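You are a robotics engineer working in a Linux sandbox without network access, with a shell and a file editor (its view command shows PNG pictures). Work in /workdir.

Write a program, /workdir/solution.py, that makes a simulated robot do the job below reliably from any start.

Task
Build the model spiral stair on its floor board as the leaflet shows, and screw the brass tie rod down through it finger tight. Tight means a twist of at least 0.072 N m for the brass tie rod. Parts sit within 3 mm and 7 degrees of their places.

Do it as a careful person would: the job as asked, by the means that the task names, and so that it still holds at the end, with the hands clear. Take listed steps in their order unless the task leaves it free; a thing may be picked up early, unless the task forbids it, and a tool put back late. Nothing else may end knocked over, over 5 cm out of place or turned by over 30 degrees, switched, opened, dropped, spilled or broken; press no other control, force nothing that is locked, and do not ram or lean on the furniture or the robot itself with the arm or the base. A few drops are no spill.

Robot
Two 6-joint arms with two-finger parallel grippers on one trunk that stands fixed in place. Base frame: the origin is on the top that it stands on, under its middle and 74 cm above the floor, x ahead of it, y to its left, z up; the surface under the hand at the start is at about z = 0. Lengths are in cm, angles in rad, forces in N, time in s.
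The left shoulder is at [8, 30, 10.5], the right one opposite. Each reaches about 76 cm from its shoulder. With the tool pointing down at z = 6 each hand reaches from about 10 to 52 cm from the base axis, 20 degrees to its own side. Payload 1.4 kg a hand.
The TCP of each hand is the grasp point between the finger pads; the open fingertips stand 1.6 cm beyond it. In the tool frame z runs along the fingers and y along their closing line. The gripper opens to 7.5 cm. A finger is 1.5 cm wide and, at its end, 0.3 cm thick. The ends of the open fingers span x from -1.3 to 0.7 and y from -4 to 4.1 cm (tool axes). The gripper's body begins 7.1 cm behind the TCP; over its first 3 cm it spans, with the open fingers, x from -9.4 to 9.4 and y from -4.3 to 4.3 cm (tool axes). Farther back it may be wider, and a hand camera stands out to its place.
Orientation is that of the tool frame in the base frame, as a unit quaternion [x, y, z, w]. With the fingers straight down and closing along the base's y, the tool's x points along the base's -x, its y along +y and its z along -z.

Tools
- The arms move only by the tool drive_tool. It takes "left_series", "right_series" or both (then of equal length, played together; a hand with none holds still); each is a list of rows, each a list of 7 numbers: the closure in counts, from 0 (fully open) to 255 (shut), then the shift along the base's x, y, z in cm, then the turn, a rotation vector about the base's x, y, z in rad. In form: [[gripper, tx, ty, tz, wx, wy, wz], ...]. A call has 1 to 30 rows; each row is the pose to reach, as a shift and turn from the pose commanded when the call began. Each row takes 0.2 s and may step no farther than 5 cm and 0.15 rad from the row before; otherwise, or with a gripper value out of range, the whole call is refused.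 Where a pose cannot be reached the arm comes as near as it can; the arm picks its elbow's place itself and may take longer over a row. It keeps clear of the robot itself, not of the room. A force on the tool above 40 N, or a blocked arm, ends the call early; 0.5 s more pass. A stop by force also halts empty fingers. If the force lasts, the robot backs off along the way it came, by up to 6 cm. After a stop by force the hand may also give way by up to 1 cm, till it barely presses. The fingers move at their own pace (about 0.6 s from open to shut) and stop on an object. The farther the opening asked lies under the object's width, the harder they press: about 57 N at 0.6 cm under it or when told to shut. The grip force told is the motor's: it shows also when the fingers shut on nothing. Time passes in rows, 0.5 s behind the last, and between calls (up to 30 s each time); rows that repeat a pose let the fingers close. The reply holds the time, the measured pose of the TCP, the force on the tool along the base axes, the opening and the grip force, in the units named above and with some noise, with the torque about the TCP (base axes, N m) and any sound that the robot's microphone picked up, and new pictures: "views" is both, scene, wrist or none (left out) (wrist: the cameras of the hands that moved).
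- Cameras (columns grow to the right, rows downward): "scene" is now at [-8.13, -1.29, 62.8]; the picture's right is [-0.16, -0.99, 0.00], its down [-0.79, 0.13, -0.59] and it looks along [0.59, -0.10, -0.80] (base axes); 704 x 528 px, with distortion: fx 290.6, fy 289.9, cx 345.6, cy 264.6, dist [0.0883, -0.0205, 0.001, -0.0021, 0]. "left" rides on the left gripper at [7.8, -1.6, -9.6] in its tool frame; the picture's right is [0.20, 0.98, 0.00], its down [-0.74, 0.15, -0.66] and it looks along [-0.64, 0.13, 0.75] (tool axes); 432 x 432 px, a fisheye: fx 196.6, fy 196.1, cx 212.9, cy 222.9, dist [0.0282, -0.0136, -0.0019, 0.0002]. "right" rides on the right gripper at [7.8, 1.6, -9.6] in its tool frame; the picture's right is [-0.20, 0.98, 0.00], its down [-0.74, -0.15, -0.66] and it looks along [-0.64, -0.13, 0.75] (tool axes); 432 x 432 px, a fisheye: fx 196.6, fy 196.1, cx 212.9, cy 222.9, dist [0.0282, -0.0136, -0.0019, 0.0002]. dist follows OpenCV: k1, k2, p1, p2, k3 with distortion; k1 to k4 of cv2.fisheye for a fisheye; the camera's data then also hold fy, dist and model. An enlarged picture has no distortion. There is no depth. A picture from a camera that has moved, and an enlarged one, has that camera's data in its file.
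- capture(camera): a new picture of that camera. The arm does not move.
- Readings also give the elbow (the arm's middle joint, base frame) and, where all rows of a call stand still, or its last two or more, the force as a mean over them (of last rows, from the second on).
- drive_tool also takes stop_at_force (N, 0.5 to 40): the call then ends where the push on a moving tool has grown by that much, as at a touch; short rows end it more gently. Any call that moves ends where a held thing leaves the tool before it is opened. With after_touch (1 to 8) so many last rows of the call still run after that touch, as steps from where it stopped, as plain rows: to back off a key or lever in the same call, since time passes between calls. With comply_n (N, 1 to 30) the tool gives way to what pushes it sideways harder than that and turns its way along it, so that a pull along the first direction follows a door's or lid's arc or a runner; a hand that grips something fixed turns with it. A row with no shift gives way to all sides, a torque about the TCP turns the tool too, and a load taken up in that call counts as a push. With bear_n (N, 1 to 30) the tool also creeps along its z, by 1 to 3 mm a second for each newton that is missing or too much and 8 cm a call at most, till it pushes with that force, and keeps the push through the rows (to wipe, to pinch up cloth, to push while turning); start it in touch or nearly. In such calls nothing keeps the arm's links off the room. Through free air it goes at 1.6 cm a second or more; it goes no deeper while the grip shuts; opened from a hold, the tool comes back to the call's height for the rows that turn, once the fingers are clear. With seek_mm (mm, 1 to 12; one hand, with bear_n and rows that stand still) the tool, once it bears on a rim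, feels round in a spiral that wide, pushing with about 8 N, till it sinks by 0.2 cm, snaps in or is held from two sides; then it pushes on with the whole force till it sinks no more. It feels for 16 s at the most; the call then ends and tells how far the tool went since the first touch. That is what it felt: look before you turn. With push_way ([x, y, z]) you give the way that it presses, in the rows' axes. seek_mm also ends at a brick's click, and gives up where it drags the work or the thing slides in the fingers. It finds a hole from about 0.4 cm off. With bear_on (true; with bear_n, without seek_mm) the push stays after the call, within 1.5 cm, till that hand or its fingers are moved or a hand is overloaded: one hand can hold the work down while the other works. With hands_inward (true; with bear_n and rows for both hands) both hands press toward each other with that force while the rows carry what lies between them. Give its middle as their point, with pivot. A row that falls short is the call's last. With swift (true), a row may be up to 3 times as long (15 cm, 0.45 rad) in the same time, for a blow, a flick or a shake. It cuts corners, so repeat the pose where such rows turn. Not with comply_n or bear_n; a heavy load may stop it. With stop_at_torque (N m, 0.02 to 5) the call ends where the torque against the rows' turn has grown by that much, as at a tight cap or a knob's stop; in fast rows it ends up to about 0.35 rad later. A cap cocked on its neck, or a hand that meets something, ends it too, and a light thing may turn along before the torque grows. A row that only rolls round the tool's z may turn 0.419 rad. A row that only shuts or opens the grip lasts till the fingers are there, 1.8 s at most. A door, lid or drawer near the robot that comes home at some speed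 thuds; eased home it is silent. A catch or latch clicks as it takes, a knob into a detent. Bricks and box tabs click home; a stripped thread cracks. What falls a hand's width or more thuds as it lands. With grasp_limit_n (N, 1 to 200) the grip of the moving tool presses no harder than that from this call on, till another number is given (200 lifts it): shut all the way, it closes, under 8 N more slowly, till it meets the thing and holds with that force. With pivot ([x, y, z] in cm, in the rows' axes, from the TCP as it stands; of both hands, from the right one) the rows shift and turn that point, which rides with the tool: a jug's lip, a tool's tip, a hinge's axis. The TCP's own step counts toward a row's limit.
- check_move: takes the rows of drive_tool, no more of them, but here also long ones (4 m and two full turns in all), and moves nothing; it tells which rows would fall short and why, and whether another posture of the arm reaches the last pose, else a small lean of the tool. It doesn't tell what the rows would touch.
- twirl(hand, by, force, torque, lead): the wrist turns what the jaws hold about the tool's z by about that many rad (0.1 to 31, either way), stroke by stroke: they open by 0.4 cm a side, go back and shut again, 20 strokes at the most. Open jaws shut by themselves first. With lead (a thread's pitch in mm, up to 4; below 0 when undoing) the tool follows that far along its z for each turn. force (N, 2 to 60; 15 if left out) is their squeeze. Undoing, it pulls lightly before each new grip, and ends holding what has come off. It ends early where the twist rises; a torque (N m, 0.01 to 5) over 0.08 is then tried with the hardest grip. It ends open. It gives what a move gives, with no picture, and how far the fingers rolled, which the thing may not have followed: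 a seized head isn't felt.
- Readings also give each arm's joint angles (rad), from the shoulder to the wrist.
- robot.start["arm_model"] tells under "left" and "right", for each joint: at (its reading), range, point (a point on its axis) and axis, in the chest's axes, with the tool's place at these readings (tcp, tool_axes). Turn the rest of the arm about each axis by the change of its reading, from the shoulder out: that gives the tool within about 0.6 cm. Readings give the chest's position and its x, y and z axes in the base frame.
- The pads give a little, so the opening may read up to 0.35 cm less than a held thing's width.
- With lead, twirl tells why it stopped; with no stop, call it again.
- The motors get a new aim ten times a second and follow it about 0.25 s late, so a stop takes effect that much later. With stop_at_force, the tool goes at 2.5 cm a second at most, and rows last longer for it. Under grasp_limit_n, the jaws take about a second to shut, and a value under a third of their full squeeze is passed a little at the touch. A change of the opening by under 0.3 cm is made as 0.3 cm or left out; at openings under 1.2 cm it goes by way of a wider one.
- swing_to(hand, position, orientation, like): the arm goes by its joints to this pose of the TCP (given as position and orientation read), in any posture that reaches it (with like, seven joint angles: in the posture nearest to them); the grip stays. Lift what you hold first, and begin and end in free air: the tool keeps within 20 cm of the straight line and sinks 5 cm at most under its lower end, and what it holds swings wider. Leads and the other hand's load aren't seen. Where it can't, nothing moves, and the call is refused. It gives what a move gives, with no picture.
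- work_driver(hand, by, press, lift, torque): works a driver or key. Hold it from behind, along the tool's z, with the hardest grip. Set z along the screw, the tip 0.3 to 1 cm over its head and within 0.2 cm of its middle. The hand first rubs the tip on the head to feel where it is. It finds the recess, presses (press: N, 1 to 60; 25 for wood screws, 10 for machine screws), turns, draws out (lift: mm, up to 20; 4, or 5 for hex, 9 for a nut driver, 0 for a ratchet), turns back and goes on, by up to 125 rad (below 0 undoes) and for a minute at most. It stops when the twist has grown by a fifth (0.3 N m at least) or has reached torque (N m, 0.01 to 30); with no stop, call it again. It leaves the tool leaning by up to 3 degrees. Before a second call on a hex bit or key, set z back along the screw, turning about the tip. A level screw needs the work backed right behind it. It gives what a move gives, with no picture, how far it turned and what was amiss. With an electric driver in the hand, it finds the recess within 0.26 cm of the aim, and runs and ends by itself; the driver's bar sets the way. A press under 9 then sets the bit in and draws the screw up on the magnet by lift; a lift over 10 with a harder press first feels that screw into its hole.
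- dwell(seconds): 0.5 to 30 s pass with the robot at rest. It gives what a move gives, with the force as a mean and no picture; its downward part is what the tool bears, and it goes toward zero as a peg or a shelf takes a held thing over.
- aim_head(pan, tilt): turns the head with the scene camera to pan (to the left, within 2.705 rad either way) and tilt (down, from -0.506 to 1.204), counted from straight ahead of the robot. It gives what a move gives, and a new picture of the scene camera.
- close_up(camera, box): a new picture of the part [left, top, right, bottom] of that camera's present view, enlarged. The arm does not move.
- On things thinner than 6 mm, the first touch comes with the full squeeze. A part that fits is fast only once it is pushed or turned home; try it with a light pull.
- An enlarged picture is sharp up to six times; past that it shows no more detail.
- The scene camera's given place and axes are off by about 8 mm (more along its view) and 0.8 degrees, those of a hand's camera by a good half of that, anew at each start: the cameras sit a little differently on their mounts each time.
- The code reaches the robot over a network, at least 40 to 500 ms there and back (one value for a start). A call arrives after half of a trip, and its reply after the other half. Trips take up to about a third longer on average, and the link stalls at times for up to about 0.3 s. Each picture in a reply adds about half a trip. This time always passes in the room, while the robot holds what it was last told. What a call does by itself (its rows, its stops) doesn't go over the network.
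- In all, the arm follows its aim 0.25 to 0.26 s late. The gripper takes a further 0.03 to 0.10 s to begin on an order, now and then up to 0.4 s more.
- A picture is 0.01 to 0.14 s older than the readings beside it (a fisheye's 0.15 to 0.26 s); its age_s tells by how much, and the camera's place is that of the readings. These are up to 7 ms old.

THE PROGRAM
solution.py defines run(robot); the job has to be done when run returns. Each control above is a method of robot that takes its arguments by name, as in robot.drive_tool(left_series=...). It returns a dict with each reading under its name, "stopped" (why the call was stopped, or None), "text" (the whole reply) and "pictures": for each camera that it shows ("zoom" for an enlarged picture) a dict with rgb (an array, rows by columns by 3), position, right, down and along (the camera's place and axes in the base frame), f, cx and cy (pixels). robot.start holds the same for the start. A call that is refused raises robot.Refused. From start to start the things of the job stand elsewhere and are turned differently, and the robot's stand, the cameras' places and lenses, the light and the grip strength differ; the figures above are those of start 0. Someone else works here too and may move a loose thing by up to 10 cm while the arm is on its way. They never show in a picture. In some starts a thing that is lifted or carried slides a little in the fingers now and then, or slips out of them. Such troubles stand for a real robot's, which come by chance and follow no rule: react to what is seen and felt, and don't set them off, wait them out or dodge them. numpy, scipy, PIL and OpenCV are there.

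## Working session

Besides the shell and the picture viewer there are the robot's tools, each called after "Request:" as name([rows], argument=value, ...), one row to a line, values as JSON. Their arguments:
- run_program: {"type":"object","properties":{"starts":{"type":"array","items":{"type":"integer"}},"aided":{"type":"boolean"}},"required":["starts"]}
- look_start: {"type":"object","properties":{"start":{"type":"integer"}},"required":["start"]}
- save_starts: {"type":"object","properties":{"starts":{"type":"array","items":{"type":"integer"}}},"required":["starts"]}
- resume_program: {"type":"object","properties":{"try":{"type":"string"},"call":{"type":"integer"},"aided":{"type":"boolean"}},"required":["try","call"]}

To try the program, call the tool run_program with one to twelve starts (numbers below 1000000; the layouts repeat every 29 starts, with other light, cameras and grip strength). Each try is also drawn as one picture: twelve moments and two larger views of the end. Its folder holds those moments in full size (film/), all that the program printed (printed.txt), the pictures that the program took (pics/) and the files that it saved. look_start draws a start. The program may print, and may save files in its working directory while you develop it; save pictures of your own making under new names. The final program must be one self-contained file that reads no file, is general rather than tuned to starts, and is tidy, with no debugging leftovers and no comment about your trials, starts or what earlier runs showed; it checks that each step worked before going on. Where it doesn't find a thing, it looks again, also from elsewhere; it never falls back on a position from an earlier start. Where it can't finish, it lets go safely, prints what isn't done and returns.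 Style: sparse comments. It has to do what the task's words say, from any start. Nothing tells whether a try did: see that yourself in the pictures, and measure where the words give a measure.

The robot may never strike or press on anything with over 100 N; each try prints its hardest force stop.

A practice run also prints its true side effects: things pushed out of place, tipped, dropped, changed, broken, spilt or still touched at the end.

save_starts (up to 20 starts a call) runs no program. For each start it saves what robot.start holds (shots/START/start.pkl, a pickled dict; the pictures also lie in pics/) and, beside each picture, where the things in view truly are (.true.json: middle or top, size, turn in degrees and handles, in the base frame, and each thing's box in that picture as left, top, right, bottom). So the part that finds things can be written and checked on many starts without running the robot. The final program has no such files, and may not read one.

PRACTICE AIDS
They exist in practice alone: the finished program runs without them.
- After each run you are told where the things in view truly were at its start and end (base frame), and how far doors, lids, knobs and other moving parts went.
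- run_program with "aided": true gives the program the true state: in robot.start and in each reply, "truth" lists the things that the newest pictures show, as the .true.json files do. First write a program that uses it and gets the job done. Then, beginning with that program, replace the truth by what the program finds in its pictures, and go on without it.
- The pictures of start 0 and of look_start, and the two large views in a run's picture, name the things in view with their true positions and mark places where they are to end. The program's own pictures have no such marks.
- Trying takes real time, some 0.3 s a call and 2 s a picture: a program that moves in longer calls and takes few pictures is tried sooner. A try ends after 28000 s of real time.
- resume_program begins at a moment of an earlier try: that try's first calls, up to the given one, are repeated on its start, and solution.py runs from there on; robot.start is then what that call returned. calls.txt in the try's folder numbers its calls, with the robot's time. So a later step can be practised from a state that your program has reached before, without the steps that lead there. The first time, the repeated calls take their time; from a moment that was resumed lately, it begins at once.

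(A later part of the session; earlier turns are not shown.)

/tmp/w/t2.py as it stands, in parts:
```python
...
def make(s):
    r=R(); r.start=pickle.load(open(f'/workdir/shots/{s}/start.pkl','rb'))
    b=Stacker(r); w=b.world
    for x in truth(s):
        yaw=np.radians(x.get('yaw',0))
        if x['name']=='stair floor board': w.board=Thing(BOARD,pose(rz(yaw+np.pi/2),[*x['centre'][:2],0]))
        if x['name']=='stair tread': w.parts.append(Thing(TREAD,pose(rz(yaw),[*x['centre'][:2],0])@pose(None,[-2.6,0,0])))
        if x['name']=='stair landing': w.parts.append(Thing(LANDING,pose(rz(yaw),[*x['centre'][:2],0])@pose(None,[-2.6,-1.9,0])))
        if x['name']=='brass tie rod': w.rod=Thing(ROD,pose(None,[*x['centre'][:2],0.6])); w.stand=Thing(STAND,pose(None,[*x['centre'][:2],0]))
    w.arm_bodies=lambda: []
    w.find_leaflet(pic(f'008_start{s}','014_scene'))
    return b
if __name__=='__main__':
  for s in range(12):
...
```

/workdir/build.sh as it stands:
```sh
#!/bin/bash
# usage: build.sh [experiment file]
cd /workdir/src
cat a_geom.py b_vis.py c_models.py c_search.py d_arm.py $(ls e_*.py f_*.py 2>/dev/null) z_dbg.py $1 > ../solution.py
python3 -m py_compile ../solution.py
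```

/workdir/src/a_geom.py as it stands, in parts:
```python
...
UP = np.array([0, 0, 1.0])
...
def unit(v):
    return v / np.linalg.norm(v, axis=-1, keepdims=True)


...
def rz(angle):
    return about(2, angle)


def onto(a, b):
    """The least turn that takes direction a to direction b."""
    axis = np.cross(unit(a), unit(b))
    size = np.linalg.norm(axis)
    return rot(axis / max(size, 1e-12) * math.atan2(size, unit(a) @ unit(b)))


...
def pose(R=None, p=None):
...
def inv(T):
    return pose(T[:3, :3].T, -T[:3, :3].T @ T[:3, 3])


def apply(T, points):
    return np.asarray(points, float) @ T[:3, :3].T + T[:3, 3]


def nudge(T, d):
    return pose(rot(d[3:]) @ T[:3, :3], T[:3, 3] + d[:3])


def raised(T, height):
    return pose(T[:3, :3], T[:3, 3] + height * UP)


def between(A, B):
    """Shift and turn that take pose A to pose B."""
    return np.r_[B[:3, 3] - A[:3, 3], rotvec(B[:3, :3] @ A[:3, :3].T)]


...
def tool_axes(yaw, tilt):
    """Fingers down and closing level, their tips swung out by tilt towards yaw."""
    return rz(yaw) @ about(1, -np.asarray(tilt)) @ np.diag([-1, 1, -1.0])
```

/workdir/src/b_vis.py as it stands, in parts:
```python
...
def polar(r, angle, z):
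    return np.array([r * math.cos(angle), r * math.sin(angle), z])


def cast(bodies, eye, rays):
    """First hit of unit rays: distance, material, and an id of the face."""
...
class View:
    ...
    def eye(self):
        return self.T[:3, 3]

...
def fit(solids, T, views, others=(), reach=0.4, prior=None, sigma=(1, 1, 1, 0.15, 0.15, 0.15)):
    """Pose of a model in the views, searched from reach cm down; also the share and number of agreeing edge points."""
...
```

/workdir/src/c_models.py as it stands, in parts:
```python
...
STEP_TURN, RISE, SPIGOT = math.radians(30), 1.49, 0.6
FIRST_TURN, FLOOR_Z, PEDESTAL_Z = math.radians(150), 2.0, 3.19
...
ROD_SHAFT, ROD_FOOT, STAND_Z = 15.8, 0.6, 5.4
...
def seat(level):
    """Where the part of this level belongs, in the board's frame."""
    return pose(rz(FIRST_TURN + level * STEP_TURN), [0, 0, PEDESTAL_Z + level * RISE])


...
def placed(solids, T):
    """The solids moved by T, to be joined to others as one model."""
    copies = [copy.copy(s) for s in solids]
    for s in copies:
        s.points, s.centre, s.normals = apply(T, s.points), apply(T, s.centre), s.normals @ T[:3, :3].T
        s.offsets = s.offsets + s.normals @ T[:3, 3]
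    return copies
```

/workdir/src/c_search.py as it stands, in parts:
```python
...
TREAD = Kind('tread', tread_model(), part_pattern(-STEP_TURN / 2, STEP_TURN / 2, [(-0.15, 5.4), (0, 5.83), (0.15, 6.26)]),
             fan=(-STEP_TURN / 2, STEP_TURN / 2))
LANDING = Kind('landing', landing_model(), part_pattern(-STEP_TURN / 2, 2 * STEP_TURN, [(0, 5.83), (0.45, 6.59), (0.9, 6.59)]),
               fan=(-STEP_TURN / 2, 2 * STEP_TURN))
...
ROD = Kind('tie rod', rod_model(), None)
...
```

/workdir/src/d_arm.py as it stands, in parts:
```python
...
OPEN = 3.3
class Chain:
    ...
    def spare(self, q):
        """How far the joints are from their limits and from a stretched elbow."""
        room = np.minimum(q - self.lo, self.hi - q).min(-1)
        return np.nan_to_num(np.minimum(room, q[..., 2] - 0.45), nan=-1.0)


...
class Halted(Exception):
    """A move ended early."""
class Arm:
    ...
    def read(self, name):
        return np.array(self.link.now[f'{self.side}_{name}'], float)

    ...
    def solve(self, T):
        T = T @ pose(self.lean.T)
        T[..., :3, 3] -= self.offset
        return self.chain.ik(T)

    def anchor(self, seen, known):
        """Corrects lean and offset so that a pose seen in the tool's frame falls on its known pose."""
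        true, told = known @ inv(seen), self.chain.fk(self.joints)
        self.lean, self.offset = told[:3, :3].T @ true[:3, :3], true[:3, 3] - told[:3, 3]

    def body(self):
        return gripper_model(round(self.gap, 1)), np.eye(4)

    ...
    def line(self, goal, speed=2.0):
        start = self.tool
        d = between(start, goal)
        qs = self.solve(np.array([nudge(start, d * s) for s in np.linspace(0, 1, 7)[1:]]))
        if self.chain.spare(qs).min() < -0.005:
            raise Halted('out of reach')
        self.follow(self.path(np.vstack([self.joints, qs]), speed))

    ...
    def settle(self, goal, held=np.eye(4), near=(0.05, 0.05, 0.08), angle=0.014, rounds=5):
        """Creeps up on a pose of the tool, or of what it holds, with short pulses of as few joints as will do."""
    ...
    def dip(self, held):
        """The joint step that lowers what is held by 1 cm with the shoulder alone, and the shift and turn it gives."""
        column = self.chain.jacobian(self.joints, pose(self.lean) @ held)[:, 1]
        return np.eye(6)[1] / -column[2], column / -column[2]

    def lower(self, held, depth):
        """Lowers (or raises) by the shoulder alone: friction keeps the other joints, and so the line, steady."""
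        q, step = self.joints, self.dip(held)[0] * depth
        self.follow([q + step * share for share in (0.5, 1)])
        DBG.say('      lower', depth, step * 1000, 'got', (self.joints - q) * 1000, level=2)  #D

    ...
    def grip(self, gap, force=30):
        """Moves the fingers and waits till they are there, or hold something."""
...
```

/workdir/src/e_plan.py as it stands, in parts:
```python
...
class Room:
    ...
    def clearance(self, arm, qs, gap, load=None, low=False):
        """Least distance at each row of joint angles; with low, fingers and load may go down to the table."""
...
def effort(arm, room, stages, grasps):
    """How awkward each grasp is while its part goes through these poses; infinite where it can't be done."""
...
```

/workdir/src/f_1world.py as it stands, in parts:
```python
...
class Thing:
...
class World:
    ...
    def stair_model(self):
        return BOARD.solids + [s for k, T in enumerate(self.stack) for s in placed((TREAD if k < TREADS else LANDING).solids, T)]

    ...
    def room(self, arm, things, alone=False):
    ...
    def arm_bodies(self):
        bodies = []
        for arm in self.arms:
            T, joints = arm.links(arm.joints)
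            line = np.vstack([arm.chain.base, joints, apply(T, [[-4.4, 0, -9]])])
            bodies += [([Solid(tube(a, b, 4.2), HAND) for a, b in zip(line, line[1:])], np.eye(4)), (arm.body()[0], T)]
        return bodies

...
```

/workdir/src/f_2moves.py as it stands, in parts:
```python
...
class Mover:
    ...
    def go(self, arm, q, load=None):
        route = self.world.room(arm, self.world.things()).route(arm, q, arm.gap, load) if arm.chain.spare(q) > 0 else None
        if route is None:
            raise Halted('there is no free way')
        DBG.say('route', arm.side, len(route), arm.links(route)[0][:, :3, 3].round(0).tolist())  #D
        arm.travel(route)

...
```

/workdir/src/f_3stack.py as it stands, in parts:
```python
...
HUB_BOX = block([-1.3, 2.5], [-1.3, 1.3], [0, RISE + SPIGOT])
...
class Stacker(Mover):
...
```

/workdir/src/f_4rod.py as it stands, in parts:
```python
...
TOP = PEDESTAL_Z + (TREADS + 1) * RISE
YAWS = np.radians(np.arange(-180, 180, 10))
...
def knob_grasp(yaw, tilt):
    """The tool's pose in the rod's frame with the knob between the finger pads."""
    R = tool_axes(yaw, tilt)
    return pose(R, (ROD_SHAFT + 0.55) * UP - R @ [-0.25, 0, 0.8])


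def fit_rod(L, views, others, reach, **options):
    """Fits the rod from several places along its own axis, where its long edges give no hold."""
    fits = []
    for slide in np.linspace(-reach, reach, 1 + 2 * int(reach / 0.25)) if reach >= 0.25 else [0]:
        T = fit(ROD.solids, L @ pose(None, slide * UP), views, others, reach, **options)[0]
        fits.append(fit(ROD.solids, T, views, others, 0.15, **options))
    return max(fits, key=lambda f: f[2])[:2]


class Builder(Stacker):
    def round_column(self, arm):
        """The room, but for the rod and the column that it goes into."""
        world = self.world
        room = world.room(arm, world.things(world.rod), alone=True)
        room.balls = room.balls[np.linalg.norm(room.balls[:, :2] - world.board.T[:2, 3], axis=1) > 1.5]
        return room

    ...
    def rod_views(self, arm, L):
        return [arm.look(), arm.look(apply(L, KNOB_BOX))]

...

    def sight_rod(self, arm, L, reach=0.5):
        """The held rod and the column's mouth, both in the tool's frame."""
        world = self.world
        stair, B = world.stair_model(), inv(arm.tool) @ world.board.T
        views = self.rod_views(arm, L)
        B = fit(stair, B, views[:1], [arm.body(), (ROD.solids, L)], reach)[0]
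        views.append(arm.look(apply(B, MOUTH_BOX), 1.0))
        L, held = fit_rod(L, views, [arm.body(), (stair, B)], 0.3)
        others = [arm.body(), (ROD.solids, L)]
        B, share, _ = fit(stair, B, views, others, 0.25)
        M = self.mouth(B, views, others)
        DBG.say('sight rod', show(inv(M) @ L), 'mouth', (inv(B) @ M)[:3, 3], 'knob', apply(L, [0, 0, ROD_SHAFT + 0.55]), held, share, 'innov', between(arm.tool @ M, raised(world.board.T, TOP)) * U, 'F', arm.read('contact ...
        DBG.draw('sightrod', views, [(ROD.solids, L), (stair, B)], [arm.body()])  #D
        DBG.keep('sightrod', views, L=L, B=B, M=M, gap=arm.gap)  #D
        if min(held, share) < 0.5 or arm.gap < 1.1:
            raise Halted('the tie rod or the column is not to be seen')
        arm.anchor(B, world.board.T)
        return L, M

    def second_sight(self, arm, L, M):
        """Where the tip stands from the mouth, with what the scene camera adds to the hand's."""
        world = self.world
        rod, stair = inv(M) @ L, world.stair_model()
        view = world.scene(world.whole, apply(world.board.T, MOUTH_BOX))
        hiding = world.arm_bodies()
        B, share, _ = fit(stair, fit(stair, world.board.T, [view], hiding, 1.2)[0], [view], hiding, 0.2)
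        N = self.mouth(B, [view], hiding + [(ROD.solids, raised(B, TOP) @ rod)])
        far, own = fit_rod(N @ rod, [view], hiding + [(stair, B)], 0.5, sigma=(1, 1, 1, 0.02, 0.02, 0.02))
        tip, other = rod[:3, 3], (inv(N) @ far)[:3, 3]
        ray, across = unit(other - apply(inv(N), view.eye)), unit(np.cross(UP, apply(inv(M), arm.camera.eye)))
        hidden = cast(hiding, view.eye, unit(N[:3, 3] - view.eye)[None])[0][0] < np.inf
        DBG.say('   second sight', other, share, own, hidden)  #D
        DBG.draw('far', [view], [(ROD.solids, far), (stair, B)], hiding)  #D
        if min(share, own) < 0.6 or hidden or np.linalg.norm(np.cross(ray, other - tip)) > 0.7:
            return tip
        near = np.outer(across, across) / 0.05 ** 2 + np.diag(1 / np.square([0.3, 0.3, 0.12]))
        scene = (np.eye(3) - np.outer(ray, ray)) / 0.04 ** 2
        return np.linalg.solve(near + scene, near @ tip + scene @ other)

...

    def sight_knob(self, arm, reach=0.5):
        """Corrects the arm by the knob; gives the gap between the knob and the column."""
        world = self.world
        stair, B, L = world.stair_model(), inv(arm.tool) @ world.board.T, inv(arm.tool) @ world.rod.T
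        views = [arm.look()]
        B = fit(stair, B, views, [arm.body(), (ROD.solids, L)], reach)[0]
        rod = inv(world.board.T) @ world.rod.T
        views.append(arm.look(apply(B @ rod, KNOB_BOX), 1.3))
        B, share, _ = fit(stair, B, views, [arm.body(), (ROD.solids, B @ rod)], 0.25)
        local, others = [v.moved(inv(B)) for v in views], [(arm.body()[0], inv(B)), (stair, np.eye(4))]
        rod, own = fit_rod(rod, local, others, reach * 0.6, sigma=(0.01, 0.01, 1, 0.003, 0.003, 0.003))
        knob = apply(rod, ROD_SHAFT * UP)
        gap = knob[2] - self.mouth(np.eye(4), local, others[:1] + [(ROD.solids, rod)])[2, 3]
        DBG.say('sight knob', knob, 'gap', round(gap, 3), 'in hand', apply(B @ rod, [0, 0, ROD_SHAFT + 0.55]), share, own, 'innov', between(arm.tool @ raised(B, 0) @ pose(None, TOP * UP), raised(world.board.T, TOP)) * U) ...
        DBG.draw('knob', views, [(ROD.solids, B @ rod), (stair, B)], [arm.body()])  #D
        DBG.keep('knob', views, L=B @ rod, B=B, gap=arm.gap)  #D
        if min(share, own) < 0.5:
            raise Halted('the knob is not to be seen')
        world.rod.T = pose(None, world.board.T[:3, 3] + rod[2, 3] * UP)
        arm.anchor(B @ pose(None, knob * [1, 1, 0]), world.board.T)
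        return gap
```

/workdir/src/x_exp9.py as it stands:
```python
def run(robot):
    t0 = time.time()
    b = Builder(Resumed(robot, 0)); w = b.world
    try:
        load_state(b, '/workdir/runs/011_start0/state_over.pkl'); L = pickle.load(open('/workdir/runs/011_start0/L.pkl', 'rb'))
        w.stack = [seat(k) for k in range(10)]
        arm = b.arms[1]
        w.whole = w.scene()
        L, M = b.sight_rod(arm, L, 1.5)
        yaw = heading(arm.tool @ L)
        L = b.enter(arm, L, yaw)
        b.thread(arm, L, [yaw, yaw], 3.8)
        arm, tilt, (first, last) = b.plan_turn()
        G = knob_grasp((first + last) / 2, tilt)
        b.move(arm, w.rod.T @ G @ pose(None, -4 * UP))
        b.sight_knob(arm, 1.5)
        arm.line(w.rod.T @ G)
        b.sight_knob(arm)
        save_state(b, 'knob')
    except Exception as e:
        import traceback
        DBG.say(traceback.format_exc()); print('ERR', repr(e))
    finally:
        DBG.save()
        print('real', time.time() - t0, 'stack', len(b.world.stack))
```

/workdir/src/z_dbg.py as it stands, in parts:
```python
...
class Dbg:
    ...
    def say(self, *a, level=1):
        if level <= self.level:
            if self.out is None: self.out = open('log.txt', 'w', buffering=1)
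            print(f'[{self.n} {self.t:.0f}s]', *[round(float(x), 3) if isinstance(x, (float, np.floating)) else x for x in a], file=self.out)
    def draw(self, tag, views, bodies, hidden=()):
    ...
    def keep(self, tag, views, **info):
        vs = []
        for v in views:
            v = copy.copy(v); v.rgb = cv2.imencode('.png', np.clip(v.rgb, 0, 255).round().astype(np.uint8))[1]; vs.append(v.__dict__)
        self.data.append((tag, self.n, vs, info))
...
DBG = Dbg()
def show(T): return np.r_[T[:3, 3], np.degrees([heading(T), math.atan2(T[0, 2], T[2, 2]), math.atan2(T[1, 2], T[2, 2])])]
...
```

Request:
resume_program(try="011_start0", call=573, aided=true)

```text
start 0: the program ran to its end; ended at 1084 s after 74 calls; force stops 0; side effects: none; picture: runs/013_start0/film.png
truly, at the start (base frame, cm): stair floor board middle [32.5, -8.0, 3.2], turned -90.0 degrees; stair tread middle [44.3, 15.2, 3.3], turned -130.0 degrees; stair tread middle [15.7, -24.9, 3.3], turned -155.0 degrees; stair tread middle [34.1, 8.7, 3.3], turned 165.0 degrees; stair tread middle [23.8, 8.8, 3.3], turned 57.0 degrees; stair tread middle [17.0, 18.1, 3.3], turned -55.0 degrees; stair tread middle [42.8, -29.6, 3.3], turned 51.0 degrees; stair tread middle [17.2, -9.2, 3.3], turned -127.0 degrees; stair tread middle [26.7, -26.8, 3.3], turned 8.0 degrees; stair tread middle [33.4, 23.6, 3.3], turned -114.0 degrees; stair landing middle [47.1, -1.9, 3.4], turned -101.0 degrees; brass tie rod middle [25.4, 19.1, 9.6], turned 90.0 degrees; fire log pack middle [35.0, 35.0, 0.9], turned -82.0 degrees; brick panel pack middle [24.5, 35.0, 0.8], turned -10.0 degrees; brown card box right lid wing middle [32.5, 45.9, 0.2], turned to 0.0 degrees (shut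 90.0, open 0.0); brown card box right back ear middle [23.8, 44.8, 0.2], turned to 0.0 degrees (shut 90.0, open 0.0)
truly, at the end (base frame, cm): stair floor board middle [32.5, -8.0, 3.2], turned -90.0 degrees; stair tread middle [32.5, -2.3, 4.9], turned 139.0 degrees; stair tread middle [38.4, 0.8, 8.8], turned 149.0 degrees; stair tread middle [34.9, 0.1, 7.2], turned 135.0 degrees; stair tread middle [44.0, 2.4, 6.9], turned -44.0 degrees; stair tread middle [36.6, 0.6, 8.2], turned 135.0 degrees; stair tread middle [45.1, 3.5, 5.5], turned -44.0 degrees; stair tread middle [33.7, -0.8, 5.9], turned 135.0 degrees; stair tread middle [42.2, 1.5, 8.1], turned -46.0 degrees; stair tread middle [40.4, 1.1, 8.7], turned -50.0 degrees; stair landing middle [44.7, 6.2, 3.0], turned -43.0 degrees; brass tie rod middle [39.3, 1.2, 6.2], turned 134.0 degrees; brown card box back wall middle [23.8, 55.0, 0.2], turned to -0.0 degrees (shut 90.0, open 0.0); brown card box middle [14.8, 55.0, 0.2], turned -90.0 degrees; brown card box right back ear middle [23.8, 44.8, 0.2], turned to 0.0 degrees (shut 90.0, open 0.0); brown card box lid middle [32.3, 55.0, 0.2], turned to -0.0 degrees (shut 90.0, open 0.0)
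truly, parts that move: brown card box right lid wing turns from 90 (shut) to 0 (open) degrees: 0 at the start, 0 to 0 on the way, 0 at the end; brown card box right back ear turns from 90 (shut) to 0 (open) degrees: 0 at the start, 0 to 0 on the way, 0 at the end; brown card box back wall turns from 90 (shut) to 0 (open) degrees: -0 at the start, -0 to -0 on the way, -0 at the end; brown card box lid turns from 90 (shut) to 0 (open) degrees: -0 at the start, -0 to -0 on the way, -0 at the end
ERR Halted('the knob is not to be seen')
real 305.6442632675171 stack 10
```

```bash
cd /workdir; ls runs/013_start0 | tr '\n' ' '; grep -v -E "detect|pulse|settle" runs/013_start0/log.txt
```

```text
calls.txt d0004_sightrod.jpg d0007_sightrod.jpg d0008_far.jpg d0015_sightrod.jpg d0016_far.jpg d0021_sightrod.jpg d0022_far.jpg d0029_sightrod.jpg d0030_far.jpg d0034_sightrod.jpg d0035_far.jpg d0040_sightrod.jpg d0044_sightrod.jpg d0049_sightrod.jpg d0053_sightrod.jpg d0057_sightrod.jpg d0063_sightrod.jpg d0069_sightrod.jpg d0074_knob.jpg data.pkl film film.png log.txt pics printed.txt solution.py [4 0s] sight rod [-0.58 -0.9   1.84  3.74  0.39  1.77] mouth [ 0.01  0.02 18.11] knob [-0.36 -0.04  0.76] 0.923 0.937 innov [-1.59 -6.71 -2.23 -1.01 -0.72 -0.07] F [ 0.2  0.  -0.4]
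[7 0s] sight rod [-0.53 -0.85  1.84  5.03  0.23  1.63] mouth [ 0.01  0.02 18.11] knob [-0.36 -0.04  0.76] 0.931 0.931 innov [-0.14 -0.22 -0.15 -0.04  0.02 -0.  ] F [ 0.2  0.  -0.4]
[8 0s]    second sight [-0.96 -0.8   2.29] 0.872 0.971 False
[8 0s]    tip [-0.56 -0.89  1.87] miss [-0.09 -0.62 -0.  ]
[15 997s] sight rod [-0.23 -0.29  1.3   6.88 -0.61  0.88] mouth [ 0.01  0.02 18.11] knob [-0.32 -0.02  0.8 ] 0.929 0.926 innov [ 0.68 -1.07 -0.16  0.1   0.03 -0.07] F [ 1.3 -1.8  1.7]
[16 997s]    second sight [-0.37 -0.31  1.14] 0.87 0.959 False
[16 997s]    tip [-0.32 -0.34  1.13] miss [-0.06 -0.19 -0.  ]
[21 1004s] sight rod [ 0.04  0.    0.65  9.24 -0.69  1.54] mouth [ 0.01  0.03 18.11] knob [-0.33 -0.01  0.76] 0.926 0.936 innov [ 0.04 -0.57 -0.44 -0.05 -0.05 -0.13] F [ 1.1 -0.7  0.7]
[22 1004s]    second sight [-0.14 -0.02  0.86] 0.866 0.965 False
[22 1004s]    tip [ 0.01 -0.05  0.69] miss [ 0.16  0.04 -0.  ]
[29 1015s] sight rod [-0.1   0.07  0.43  8.91 -0.16  1.33] mouth [-0.    0.01 18.09] knob [-0.33 -0.02  0.79] 0.919 0.946 innov [-0.91  0.63  0.17  0.31 -0.22  0.21] F [-0.1  0.7  0.5]
[30 1015s]    second sight [-0.21  0.06  0.6 ] 0.866 0.972 False
[30 1015s]    tip [-0.1   0.04  0.48] miss [-0.   0.1 -0. ]
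[34 1021s] sight rod [-0.12 -0.08  0.39  8.2   0.2   1.5 ] mouth [-0.    0.01 18.09] knob [-0.34 -0.03  0.75] 0.92 0.956 innov [ 0.14  0.19 -0.11  0.06 -0.    0.  ] F [-1.8 -0.6 -3. ]
[35 1021s]    second sight [-0.1  -0.07  0.46] 0.865 0.979 False
[35 1021s]    tip [-0.09 -0.06  0.45] miss [-0.   -0.01  0.  ]
[36 1027s]       lower 0.5 [ 0.   15.12  0.    0.    0.    0.  ] got [ 2.56 22.73 -1.77  0.71  0.63  0.09]
[37 1029s]       lower 0.342 [ 0.   10.29  0.    0.    0.    0.  ] got [-0.03 12.11  0.14 -0.12  0.19 -0.03]
[40 1029s] sight rod [-0.26 -0.36 -0.72  7.77  2.28  3.05] mouth [-0.    0.   18.09] knob [-0.36 -0.02  0.78] 0.887 0.937 innov [-0.13 -1.25 -0.3   0.83 -0.79 -0.35] F [-1.2 -0.9 -4.3]
[44 1035s] sight rod [-0.4  -0.4  -2.54  5.04 -0.64 -1.  ] mouth [ 0.01  0.01 18.09] knob [-0.36 -0.06  0.76] 0.811 0.863 innov [-2.55 -3.19 -0.71  1.97 -1.41  0.33] F [-0.1 -0.5 -0.6]
[49 1042s] sight rod [-0.15 -0.13 -5.72  2.89 -0.29 -0.25] mouth [ 0.01  0.01 18.12] knob [-0.33 -0.06  0.77] 0.863 0.82 innov [-0.68 -0.38  0.58  0.79 -0.15 -0.26] F [0.6 0.3 0.4]
[53 1048s] sight rod [-0.21 -0.15 -9.09  4.05 -0.37 -0.77] mouth [ 0.04  0.04 18.15] knob [-0.33 -0.03  0.77] 0.841 0.823 innov [-0.99 -0.85 -0.8   2.59 -1.97  0.03] F [ 1.3  1.1 -0.3]
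[57 1054s] sight rod [ -0.26  -0.06 -11.61  13.9   -0.1   -1.09] mouth [ 0.01  0.01 18.11] knob [-0.35 -0.01  0.78] 0.858 0.758 innov [-2.95 -3.76  0.48  1.4  -1.59  0.55] F [1.  1.1 1. ]
[63 1063s] sight rod [ -0.35  -0.34 -13.99   5.95   0.07   0.31] mouth [-0.02  0.1  18.16] knob [-0.39 -0.01  0.77] 0.91 0.81 innov [-6.34 -3.93 -0.3   3.2  -1.94 -0.33] F [-0.1 -0.7 -1.4]
[69 1072s] sight rod [ -0.38  -0.36 -14.1    4.01   0.12   0.44] mouth [-0.03  0.1  18.18] knob [-0.35 -0.01  0.74] 0.867 0.804 innov [-4.55 -2.92  0.2   1.26 -1.06  0.15] F [-1.3 -1.1 -1.4]
[71 1079s] turn plan -1.592 right 0.7 [90. 10.]
[71 1079s] route right 2 [[26.0, -8.0, 25.0], [30.0, -10.0, 23.0]]
[74 1082s] sight knob [ 0.01 -0.   18.69] gap 0.59 in hand [-0.23 -0.24  4.92] 0.2 0.339 innov [ 0.69  2.08  1.13 -2.1   1.71 -0.04]
[74 1082s] Traceback (most recent call last):
  File "solution.py", line 1869, in run
    b.sight_knob(arm, 1.5)
    ~~~~~~~~~~~~^^^^^^^^^^
  File "solution.py", line 1787, in sight_knob
    raise Halted('the knob is not to be seen')
<run_path>.Halted: the knob is not to be seen
```

```bash
cd /workdir/runs/013_start0; python3 - <<'E'
import cv2, numpy as np
ims=[cv2.imread(f'd00{n}_sightrod.jpg') for n in (40,44,49,53,63,69)]
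ims=[np.hstack([i[:,:648],i[:,1296:]]) for i in ims]
im=np.vstack([np.hstack(ims[i:i+2]) for i in (0,2,4)])
cv2.imwrite('/tmp/w/m.png',cv2.resize(im,None,fx=0.75,fy=0.75,interpolation=cv2.INTER_AREA))
E
```

```text
(no output)
```

View /tmp/w/m.png

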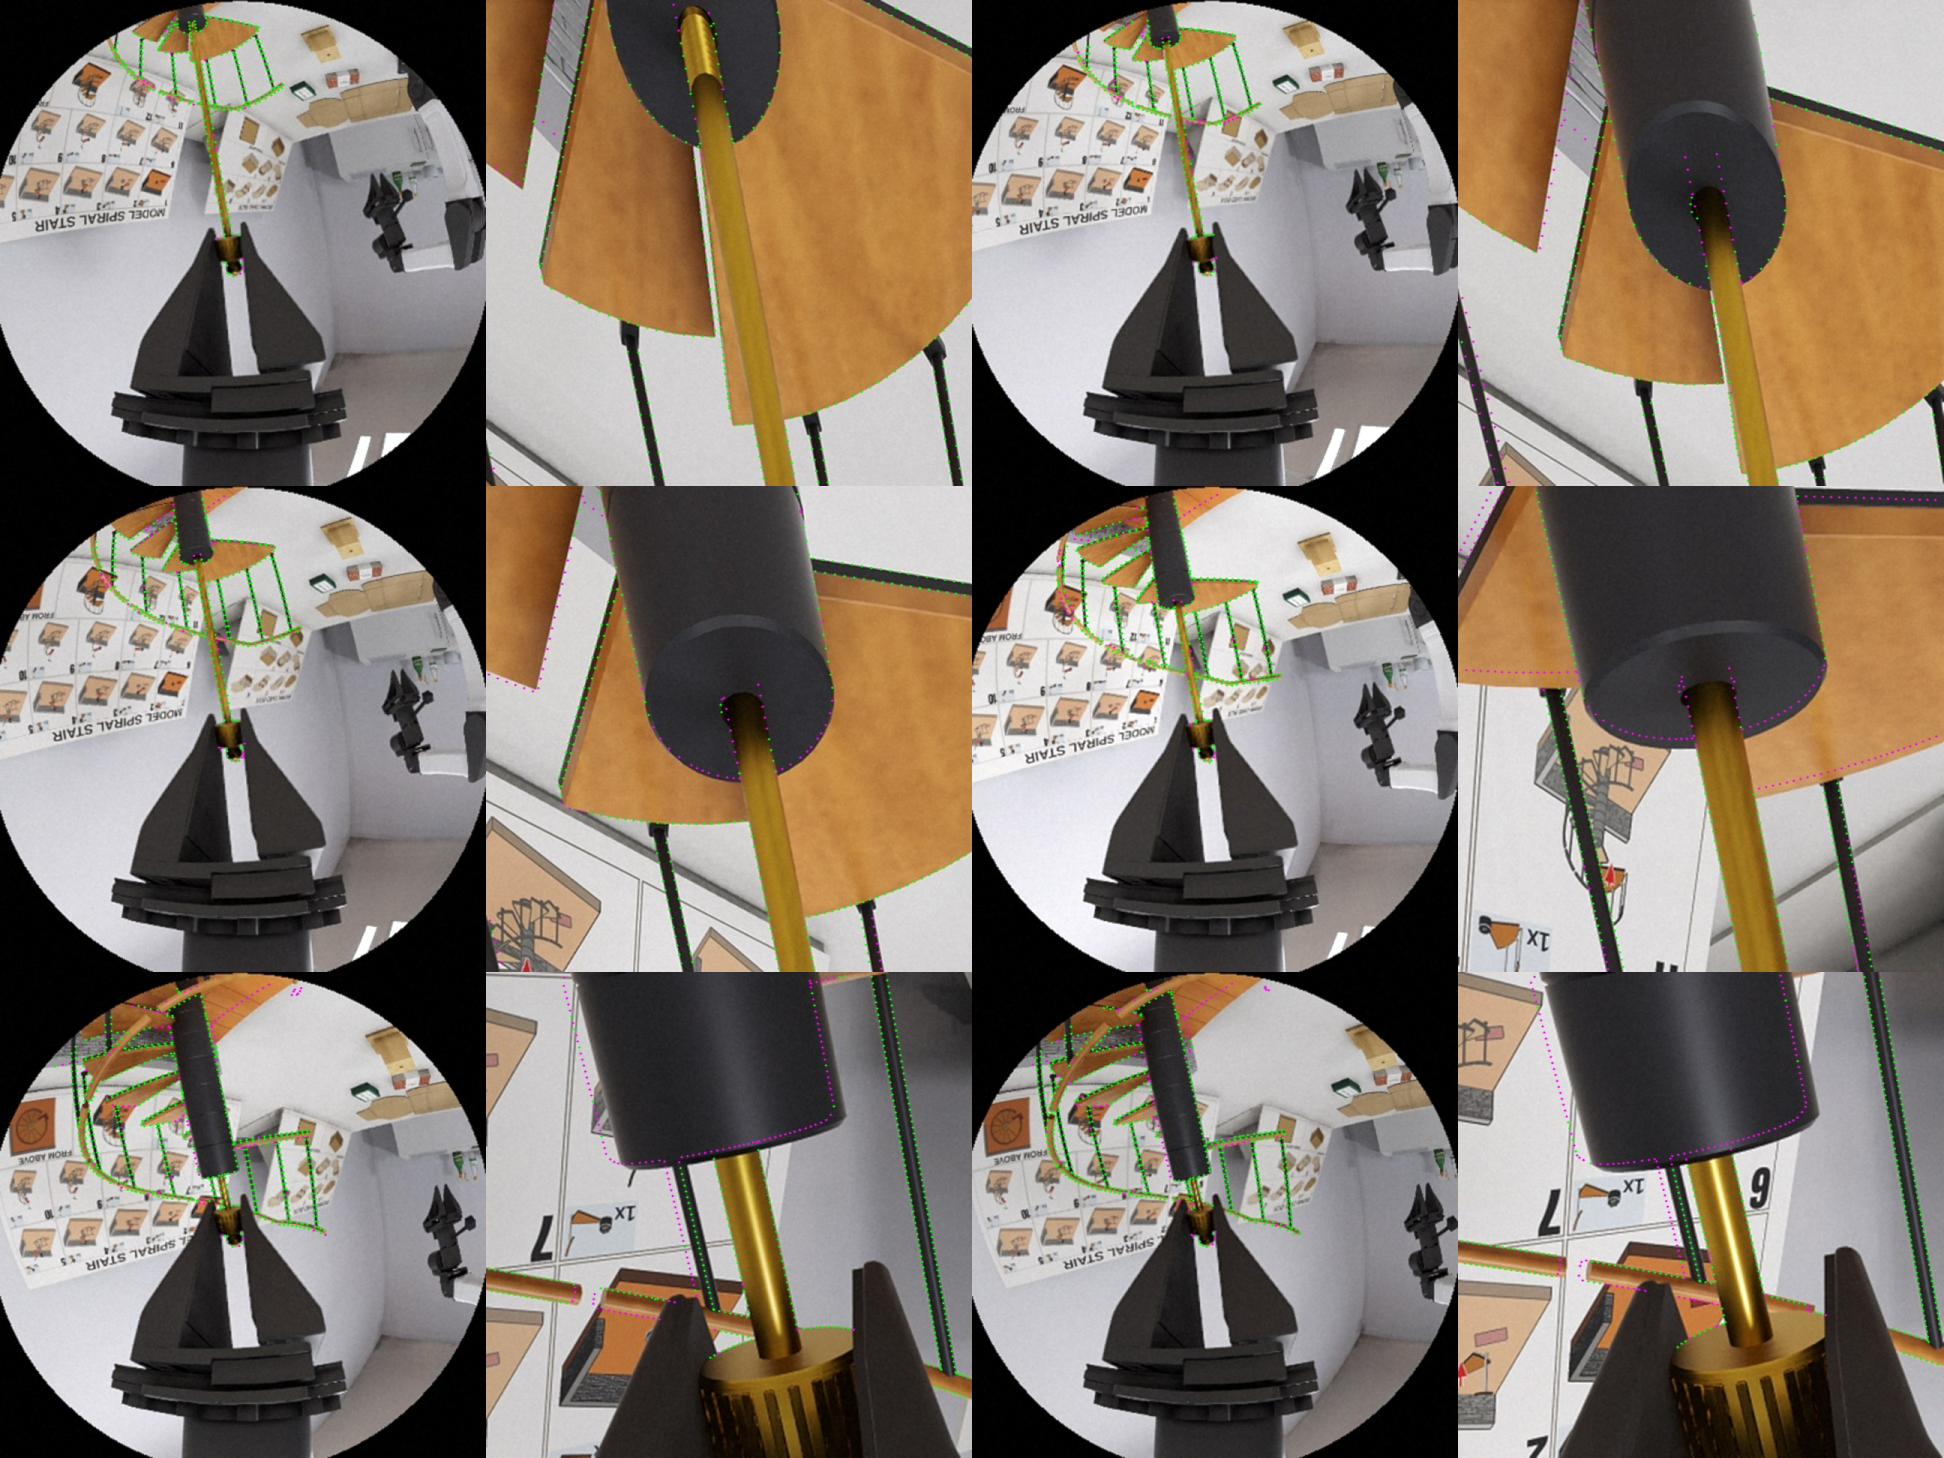

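View /workdir/runs/013_start0/film.png

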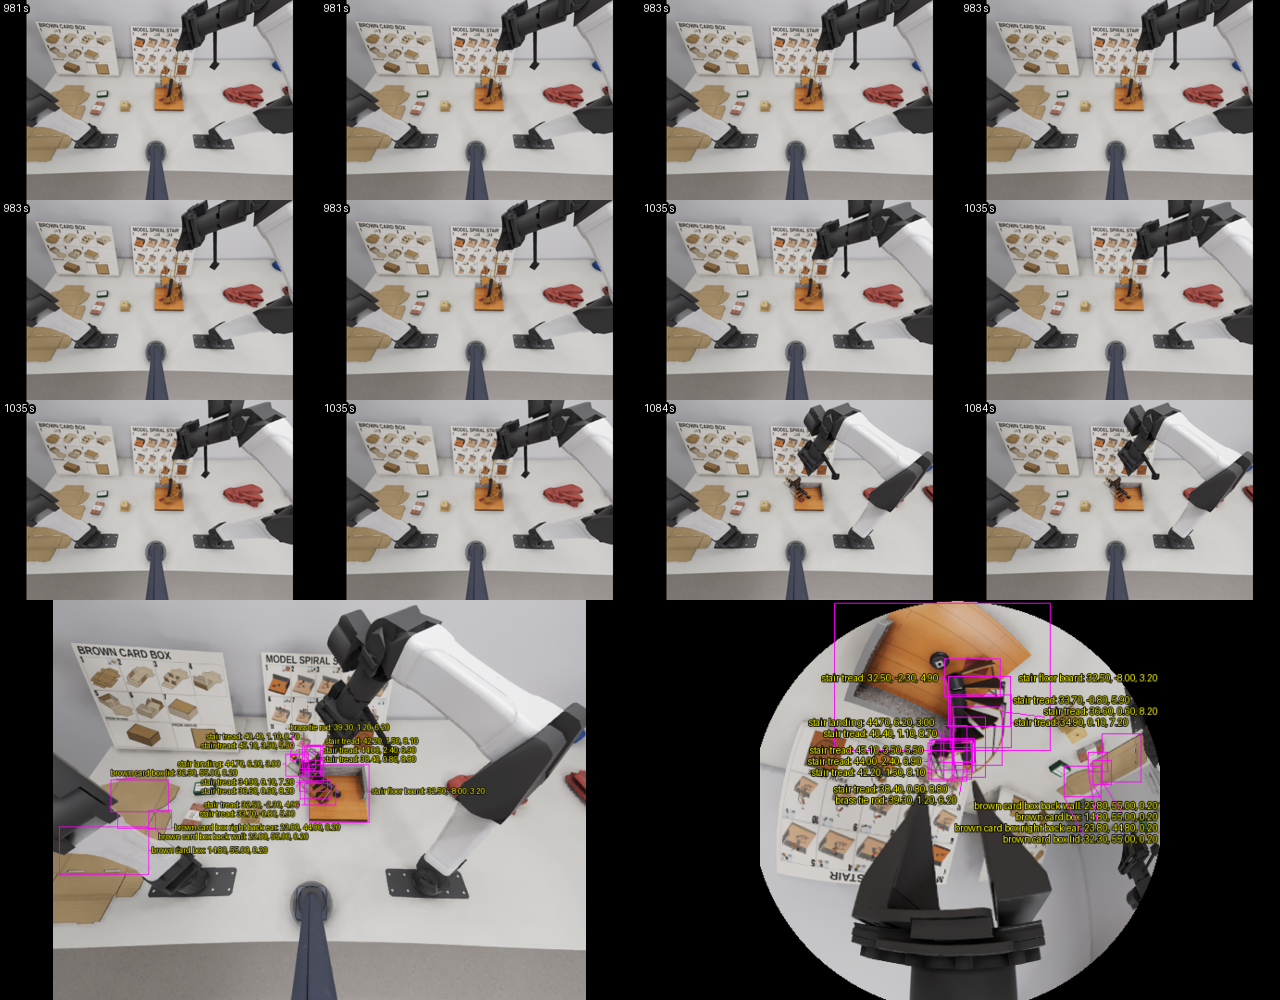

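```bash
cd /workdir; cat > /tmp/w/t4.py <<'E'
exec(open('/tmp/w/t2.py').read().split("if __name__")[0].replace('Stacker(r)','Builder(r)'))
np.set_printoptions(precision=1, suppress=True, linewidth=220)
for s,a in ((0,1),(1,0),(1,1)):
    b=make(s); w=b.world; w.stack=[seat(k) for k in range(10)]; w.parts=[]
    arm=b.arms[a]; room=b.round_column(arm)
    ys=np.radians(np.arange(-20,111,10) if a else np.arange(-110,21,10)); print(s,arm.side,np.degrees(ys))
    for tilt in (0.3,0.35,0.4,0.5,0.6,0.7):
        G=np.array([knob_grasp(y,tilt) for y in ys])
        q=arm.solve(pose(None,w.board.T[:3,3]+(TOP-ROD_SHAFT)*UP)@G); q2=arm.solve(pose(None,w.board.T[:3,3]+(TOP-ROD_SHAFT+1)*UP)@G)
        sp=np.minimum(arm.chain.spare(q),arm.chain.spare(q2)); ok=sp>-0.5
        cl=np.full(len(ys),np.nan); cl[ok]=room.clearance(arm,q[ok],OPEN,low=True)
        print('  ',tilt,'spare',(sp*100).round().astype(int),'clear',cl)
E
python3 /tmp/w/t4.py | grep -v leaflet
```

```text
0 right [-20. -10.   0.  10.  20.  30.  40.  50.  60.  70.  80.  90. 100. 110.]
   0.3 spare [-1  4  9 13 15 17 17 17 15 12  9  4 -1 -7] clear [0.6 0.6 0.7 0.7 0.7 0.8 0.9 1.1 1.1 1.1 1.2 1.4 1.2 1.1]
   0.35 spare [ 2  8 14 18 22 24 24 24 21 18 14  8  2 -6] clear [0.6 0.6 0.7 0.7 0.7 0.8 0.9 1.1 1.3 1.3 1.5 1.4 1.2 1.1]
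   0.4 spare [ 5 13 19 24 28 30 31 30 28 24 19 12  4 -4] clear [0.6 0.5 0.7 0.7 0.6 0.7 0.9 1.  1.2 1.5 1.5 1.4 1.2 1. ]
   0.5 spare [11 21 29 36 41 43 44 43 40 35 29 20 10 -1] clear [0.2 0.2 0.6 0.7 0.6 0.7 0.8 1.  1.2 1.4 1.5 1.3 1.1 1. ]
   0.6 spare [16 28 39 47 53 57 58 56 53 47 38 28 15  1] clear [-0.2  0.2  0.6  0.7  0.6  0.6  0.7  0.9  1.1  1.4  1.4  1.3  1.1  0.9]
   0.7 spare [21 36 49 59 66 70 71 70 65 58 48 35 20  3] clear [-0.3  0.2  0.5  0.6  0.6  0.6  0.7  0.9  1.1  1.3  1.3  1.2  1.   0.8]
1 left [-110. -100.  -90.  -80.  -70.  -60.  -50.  -40.  -30.  -20.  -10.    0.   10.   20.]
   0.3 spare [-14  -7  -1   4   8  10  12  12  11   9   6   2  -3 -10] clear [1.  0.9 0.8 0.7 0.6 0.6 0.6 0.7 0.6 0.6 0.7 0.7 0.7 0.7]
   0.35 spare [-11  -3   4  10  15  18  20  20  19  17  13   8   2  -6] clear [1.1 1.  0.8 0.7 0.6 0.6 0.6 0.7 0.6 0.6 0.7 0.7 0.6 0.7]
   0.4 spare [-8  1 10 16 22 26 28 28 27 24 20 14  6 -2] clear [1.  1.  0.9 0.7 0.6 0.6 0.6 0.6 0.6 0.6 0.6 0.7 0.6 0.7]
   0.5 spare [-3  9 20 28 35 40 43 43 42 38 33 25 15  4] clear [0.4 0.9 0.9 0.5 0.2 0.1 0.2 0.2 0.3 0.1 0.5 0.7 0.6 0.6]
   0.6 spare [ 1 16 29 40 48 54 57 58 56 52 45 36 24 10] clear [-0.2  0.3  0.4  0.  -0.2 -0.1 -0.2 -0.1 -0.2 -0.1  0.5  0.6  0.6  0.6]
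   0.7 spare [ 5 23 39 52 62 68 72 73 71 66 58 47 33 16] clear [-0.3 -0.3 -0.2 -0.3 -0.3 -0.3 -0.3 -0.3 -0.3 -0.1  0.5  0.6  0.6  0.6]
1 right [-20. -10.   0.  10.  20.  30.  40.  50.  60.  70.  80.  90. 100. 110.]Traceback (most recent call last):
  File "/tmp/w/t4.py", line 11, in <module>
    cl=np.full(len(ys),np.nan); cl[ok]=room.clearance(arm,q[ok],OPEN,low=True)
                                       ~~~~~~~~~~~~~~^^^^^^^^^^^^^^^^^^^^^^^^^
  File "e_plan.py", line 57, in clearance
    return umr_minimum(a, axis, None, out, keepdims, initial, where)
ValueError: zero-size array to reduction operation minimum which has no identity
```

```bash
cd /workdir; python3 - <<'E'
p='src/f_4rod.py'; s=open(p).read()
s=s.replace('''def fit_rod(''','''def turning_grasp(yaw, tilt):
    """As knob_grasp, but with the fingertips above the knob's underside, clear of the column."""
    R = tool_axes(yaw, tilt)
    return pose(R, polar(-0.15, yaw, ROD_SHAFT + 0.3) - R @ [0.4, 0, 1.6])


def fit_rod(''')
a=s.index("    def second_sight("); b=s.index("    def sight_knob(")
s=s[:a]+'''    def watch(self, guess, rod, reach=0.5):
        """The scene camera's picture of the column's top, what hides it, and the landing's pose; None if it isn't seen."""
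        world = self.world
        view, hiding = world.scene(world.whole, apply(guess, HUB_BOX)), world.arm_bodies() + [(ROD.solids, rod)]
        below = inv(world.stack[-1])
        model = LANDING.solids + [s for T in world.stack[-3:-1] for s in placed(TREAD.solids, below @ T)]
        T = fit(model, guess, [view], hiding, reach, sigma=(1, 1, 0.01, 0.05, 0.05, 0.05))[0]
        T, share, agree = fit(model, T, [view], hiding, 0.15, sigma=(1, 1, 0.01, 0.05, 0.05, 0.05))
        DBG.say('   watch', show(T), share, agree)  #D
        DBG.draw('watch', [view], [(model, T)], hiding)  #D
        DBG.keep('watch', [view], T=T, guess=guess)  #D
        return (view, hiding[:-1], T) if share > 0.6 and agree > 150 else None

    def second_sight(self, arm, L, M, top):
        """The held rod, turned about its knob to where both cameras agree that the tip is."""
        rod, seen = inv(M) @ L, self.watch(top, arm.tool @ L)
        if seen is None:
            return L
        view, hiding, top = seen
        B = top @ inv(self.world.stack[-1])
        N = self.mouth(B, [view], hiding + [(ROD.solids, raised(B, TOP) @ rod)])
        far, share = fit_rod(N @ rod, [view], hiding + [(self.world.stair_model(), B)], 0.5, sigma=(1, 1, 1, 0.02, 0.02, 0.02))
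        tip, other = rod[:3, 3], (inv(N) @ far)[:3, 3]
        ray, across = unit(other - apply(inv(N), view.eye)), unit(np.cross(UP, apply(inv(M), arm.camera.eye)))
        hidden = np.isfinite(cast(hiding, view.eye, unit(N[:3, 3] - view.eye)[None])[0][0])
        DBG.say('   second sight', other, share, hidden)  #D
        DBG.draw('far', [view], [(ROD.solids, far)], hiding)  #D
        if share < 0.6 or hidden or np.linalg.norm(np.cross(ray, other - tip)) > 0.7:
            return L
        hand = np.outer(across, across) / 0.05 ** 2 + np.diag(1 / np.square([0.3, 0.3, 0.12]))
        scene = (np.eye(3) - np.outer(ray, ray)) / 0.04 ** 2
        tip = np.linalg.solve(hand + scene, hand @ tip + scene @ other)
        return M @ pose(onto(rod[:3, 2], apply(rod, ROD_SHAFT * UP) - tip) @ rod[:3, :3], tip)

    def enter(self, arm, L, yaw, top):
        """Pecks at the column's mouth till the tip is in it."""
        for attempt in range(8):
            aside = self.rng.normal(size=3) * [1, 1, 0] * 0.04 * max(attempt - 1, 0)
            for _ in range(7):
                L, M = self.sight_rod(arm, L)
                L = self.second_sight(arm, L, M, top)
                mouth, drift = (arm.tool @ M)[:3, 3] + aside, arm.dip(L)[1][:3]
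                tip = (arm.tool @ L)[:3, 3] - mouth
                miss = np.linalg.norm(tip + tip[2] * drift)
                DBG.say('   tip', tip, 'miss', miss)  #D
                if miss < 0.09 and tip[2] < 0.7:
                    break
                if tip[2] < 0.15:
                    arm.lower(L, tip[2] - 0.5)
                goal = pose(rz(yaw), mouth - (0.4 if miss < 0.4 else 0.9) * drift)
                arm.settle(goal, L, (0.05, 0.05, 0.13), (0.03, 0.03, 0.2), 4)
            else:
                continue
            for _ in range(3):
                left = (arm.tool @ L)[2, 3] - mouth[2] + 0.6
                if left > 0.15:
                    arm.lower(L, min(left, 0.5))
            now, M = self.sight_rod(arm, L, correct=False)
            depth = -(inv(M) @ now)[2, 3]
            if depth > 0.3:
                return L
            arm.lower(L, -0.5 - max(depth, 0))
        raise Halted('the tie rod will not go into the column')

    def thread(self, arm, L, yaws, low, rest):
        """Lowers the rod through the loose column, steering so that its top stays where it stood, and lets go."""
        world, top, steer, stalls = self.world, rest, np.zeros(6), 0
        mouth, to_mouth = raised(pose(None, world.board.T[:3, 3]), TOP), pose(None, RISE * UP)
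        aim = height = (arm.tool @ L)[2, 3]
        for _ in range(25):
            along = pose(None, (TOP - aim) * UP)
            goal = nudge(mouth, steer) @ pose(rz(np.interp(aim, [low, TOP], yaws)))
            arm.line(goal @ inv(L @ along), 0.6)
            arm.settle(goal, L @ along, (0.13, 0.13, 0.5), (0.02, 0.02, 0.2), 3)
            before, height = height, (arm.tool @ L)[2, 3]
            views = self.rod_views(arm, L)
            now, share = fit_rod(L, views, [arm.body(), (world.stair_model(), inv(arm.tool) @ world.board.T)], 0.3)
            slip = apply(inv(L) @ now, ROD_SHAFT * UP) - ROD_SHAFT * UP
            if share > 0.5 and abs(slip[2]) > 0.15:
                L = L @ pose(None, slip[2] * UP)
                height += slip[2]
            seen = self.watch(top, arm.tool @ L, 0.8)
            lean = np.zeros(6)
            if seen:
                top = seen[2]
                lean = between(rest @ to_mouth, top @ to_mouth) * [1, 1, 0, 1, 1, 0]
            DBG.say('thread', aim, height, 'lean', lean * U, 'steer', steer * U, 'slip', slip, share, 'F', arm.read('contact_force'))  #D
            steer -= lean * ([0.7] * 3 + [0.5 * (height < TOP - 3)] * 3)
            stalls += height > aim + 0.8
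            if stalls > 3 or arm.gap < 1.1:
                break
            if np.linalg.norm(lean[:2]) < 0.35:
                if height < low + 0.5:
                    arm.grip(OPEN)
                    world.rod, self.held = Thing(ROD, raised(mouth, PEDESTAL_Z - TOP)), None
                    arm.line(arm.tool @ pose(None, -4 * UP))
                    return
                aim = max(low, min(aim, height) - (1.5 if height > TOP - 2 else 2.5))
        raise Halted('the tie rod sticks in the column')

    def plan_turn(self):
        """Arm, tilt and the widest run of yaws, clockwise, through which the hand can turn the knob."""
        plans = []
        stages = [pose(None, self.world.board.T[:3, 3] + (TOP - ROD_SHAFT + h) * UP) for h in (0, 1.0)]
        for arm, tilt in itertools.product(self.arms, (0.3, 0.4, 0.45, 0.5, 0.6, 0.7)):
            cost = effort(arm, self.round_column(arm), stages, np.array([turning_grasp(yaw, tilt) for yaw in YAWS]))
            for i, j in itertools.combinations(range(len(YAWS)), 2):
                if j - i > 2:
                    plans.append((cost[i:j + 1].max() + 6 * tilt - min(j - i, 9), arm, tilt, YAWS[[j, i]]))
        cost, *plan = min(plans, key=lambda p: p[0])
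        DBG.say('turn plan', cost, plan[0].side, plan[1], np.degrees(plan[2]))  #D
        if np.isinf(cost):
            raise Halted('the knob is out of reach')
        return plan

'''+s[b:]
s=s.replace("def sight_rod(self, arm, L, reach=0.5):","def sight_rod(self, arm, L, reach=0.5, correct=True):")
s=s.replace("""        arm.anchor(B, world.board.T)
        return L, M""","""        if correct:
            arm.anchor(B, world.board.T)
        return L, M""")
open(p,'w').write(s)
p='src/x_exp9.py'; s=open(p).read()
s=s.replace('''        L = b.enter(arm, L, yaw)
        b.thread(arm, L, [yaw, yaw], 3.8)
''','''        top = b.watch(w.board.T @ w.stack[-1], arm.tool @ L, 1.2)[2]
        top = b.watch(top, arm.tool @ L)[2]
        L = b.enter(arm, L, yaw, top)
        b.thread(arm, L, [yaw, yaw], 3.8, top)
''').replace('G = knob_grasp','G = turning_grasp')
open(p,'w').write(s)
E
./build.sh x_exp9.py; python3 /tmp/w/t3.py >/dev/null 2>&1; cat > /tmp/w/t5.py <<'E'
exec(open('/tmp/w/t2.py').read().split("if __name__")[0].replace('Stacker(r)','Builder(r)'))
for s in range(12):
    b=make(s); w=b.world; w.stack=[seat(k) for k in range(10)]; w.parts=[]
    b.plan_turn()
E
python3 /tmp/w/t5.py | grep -v leaflet
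```

```text
[0 0s] turn plan -3.02 right 0.45 [90.  0.]
[0 0s] turn plan -2.368 left 0.45 [  0. -90.]
[0 0s] turn plan -3.019 right 0.45 [90.  0.]
[0 0s] turn plan -2.8 right 0.5 [90.  0.]
[0 0s] turn plan -3.366 left 0.4 [ 10. -80.]
[0 0s] turn plan -2.717 right 0.45 [90. 10.]
[0 0s] turn plan -2.971 left 0.4 [ 10. -80.]
[0 0s] turn plan -3.126 right 0.45 [90.  0.]
[0 0s] turn plan -2.87 right 0.4 [90.  0.]
[0 0s] turn plan -3.01 right 0.4 [90.  0.]
[0 0s] turn plan -2.451 left 0.4 [  0. -90.]
[0 0s] turn plan -3.031 right 0.45 [90.  0.]
```

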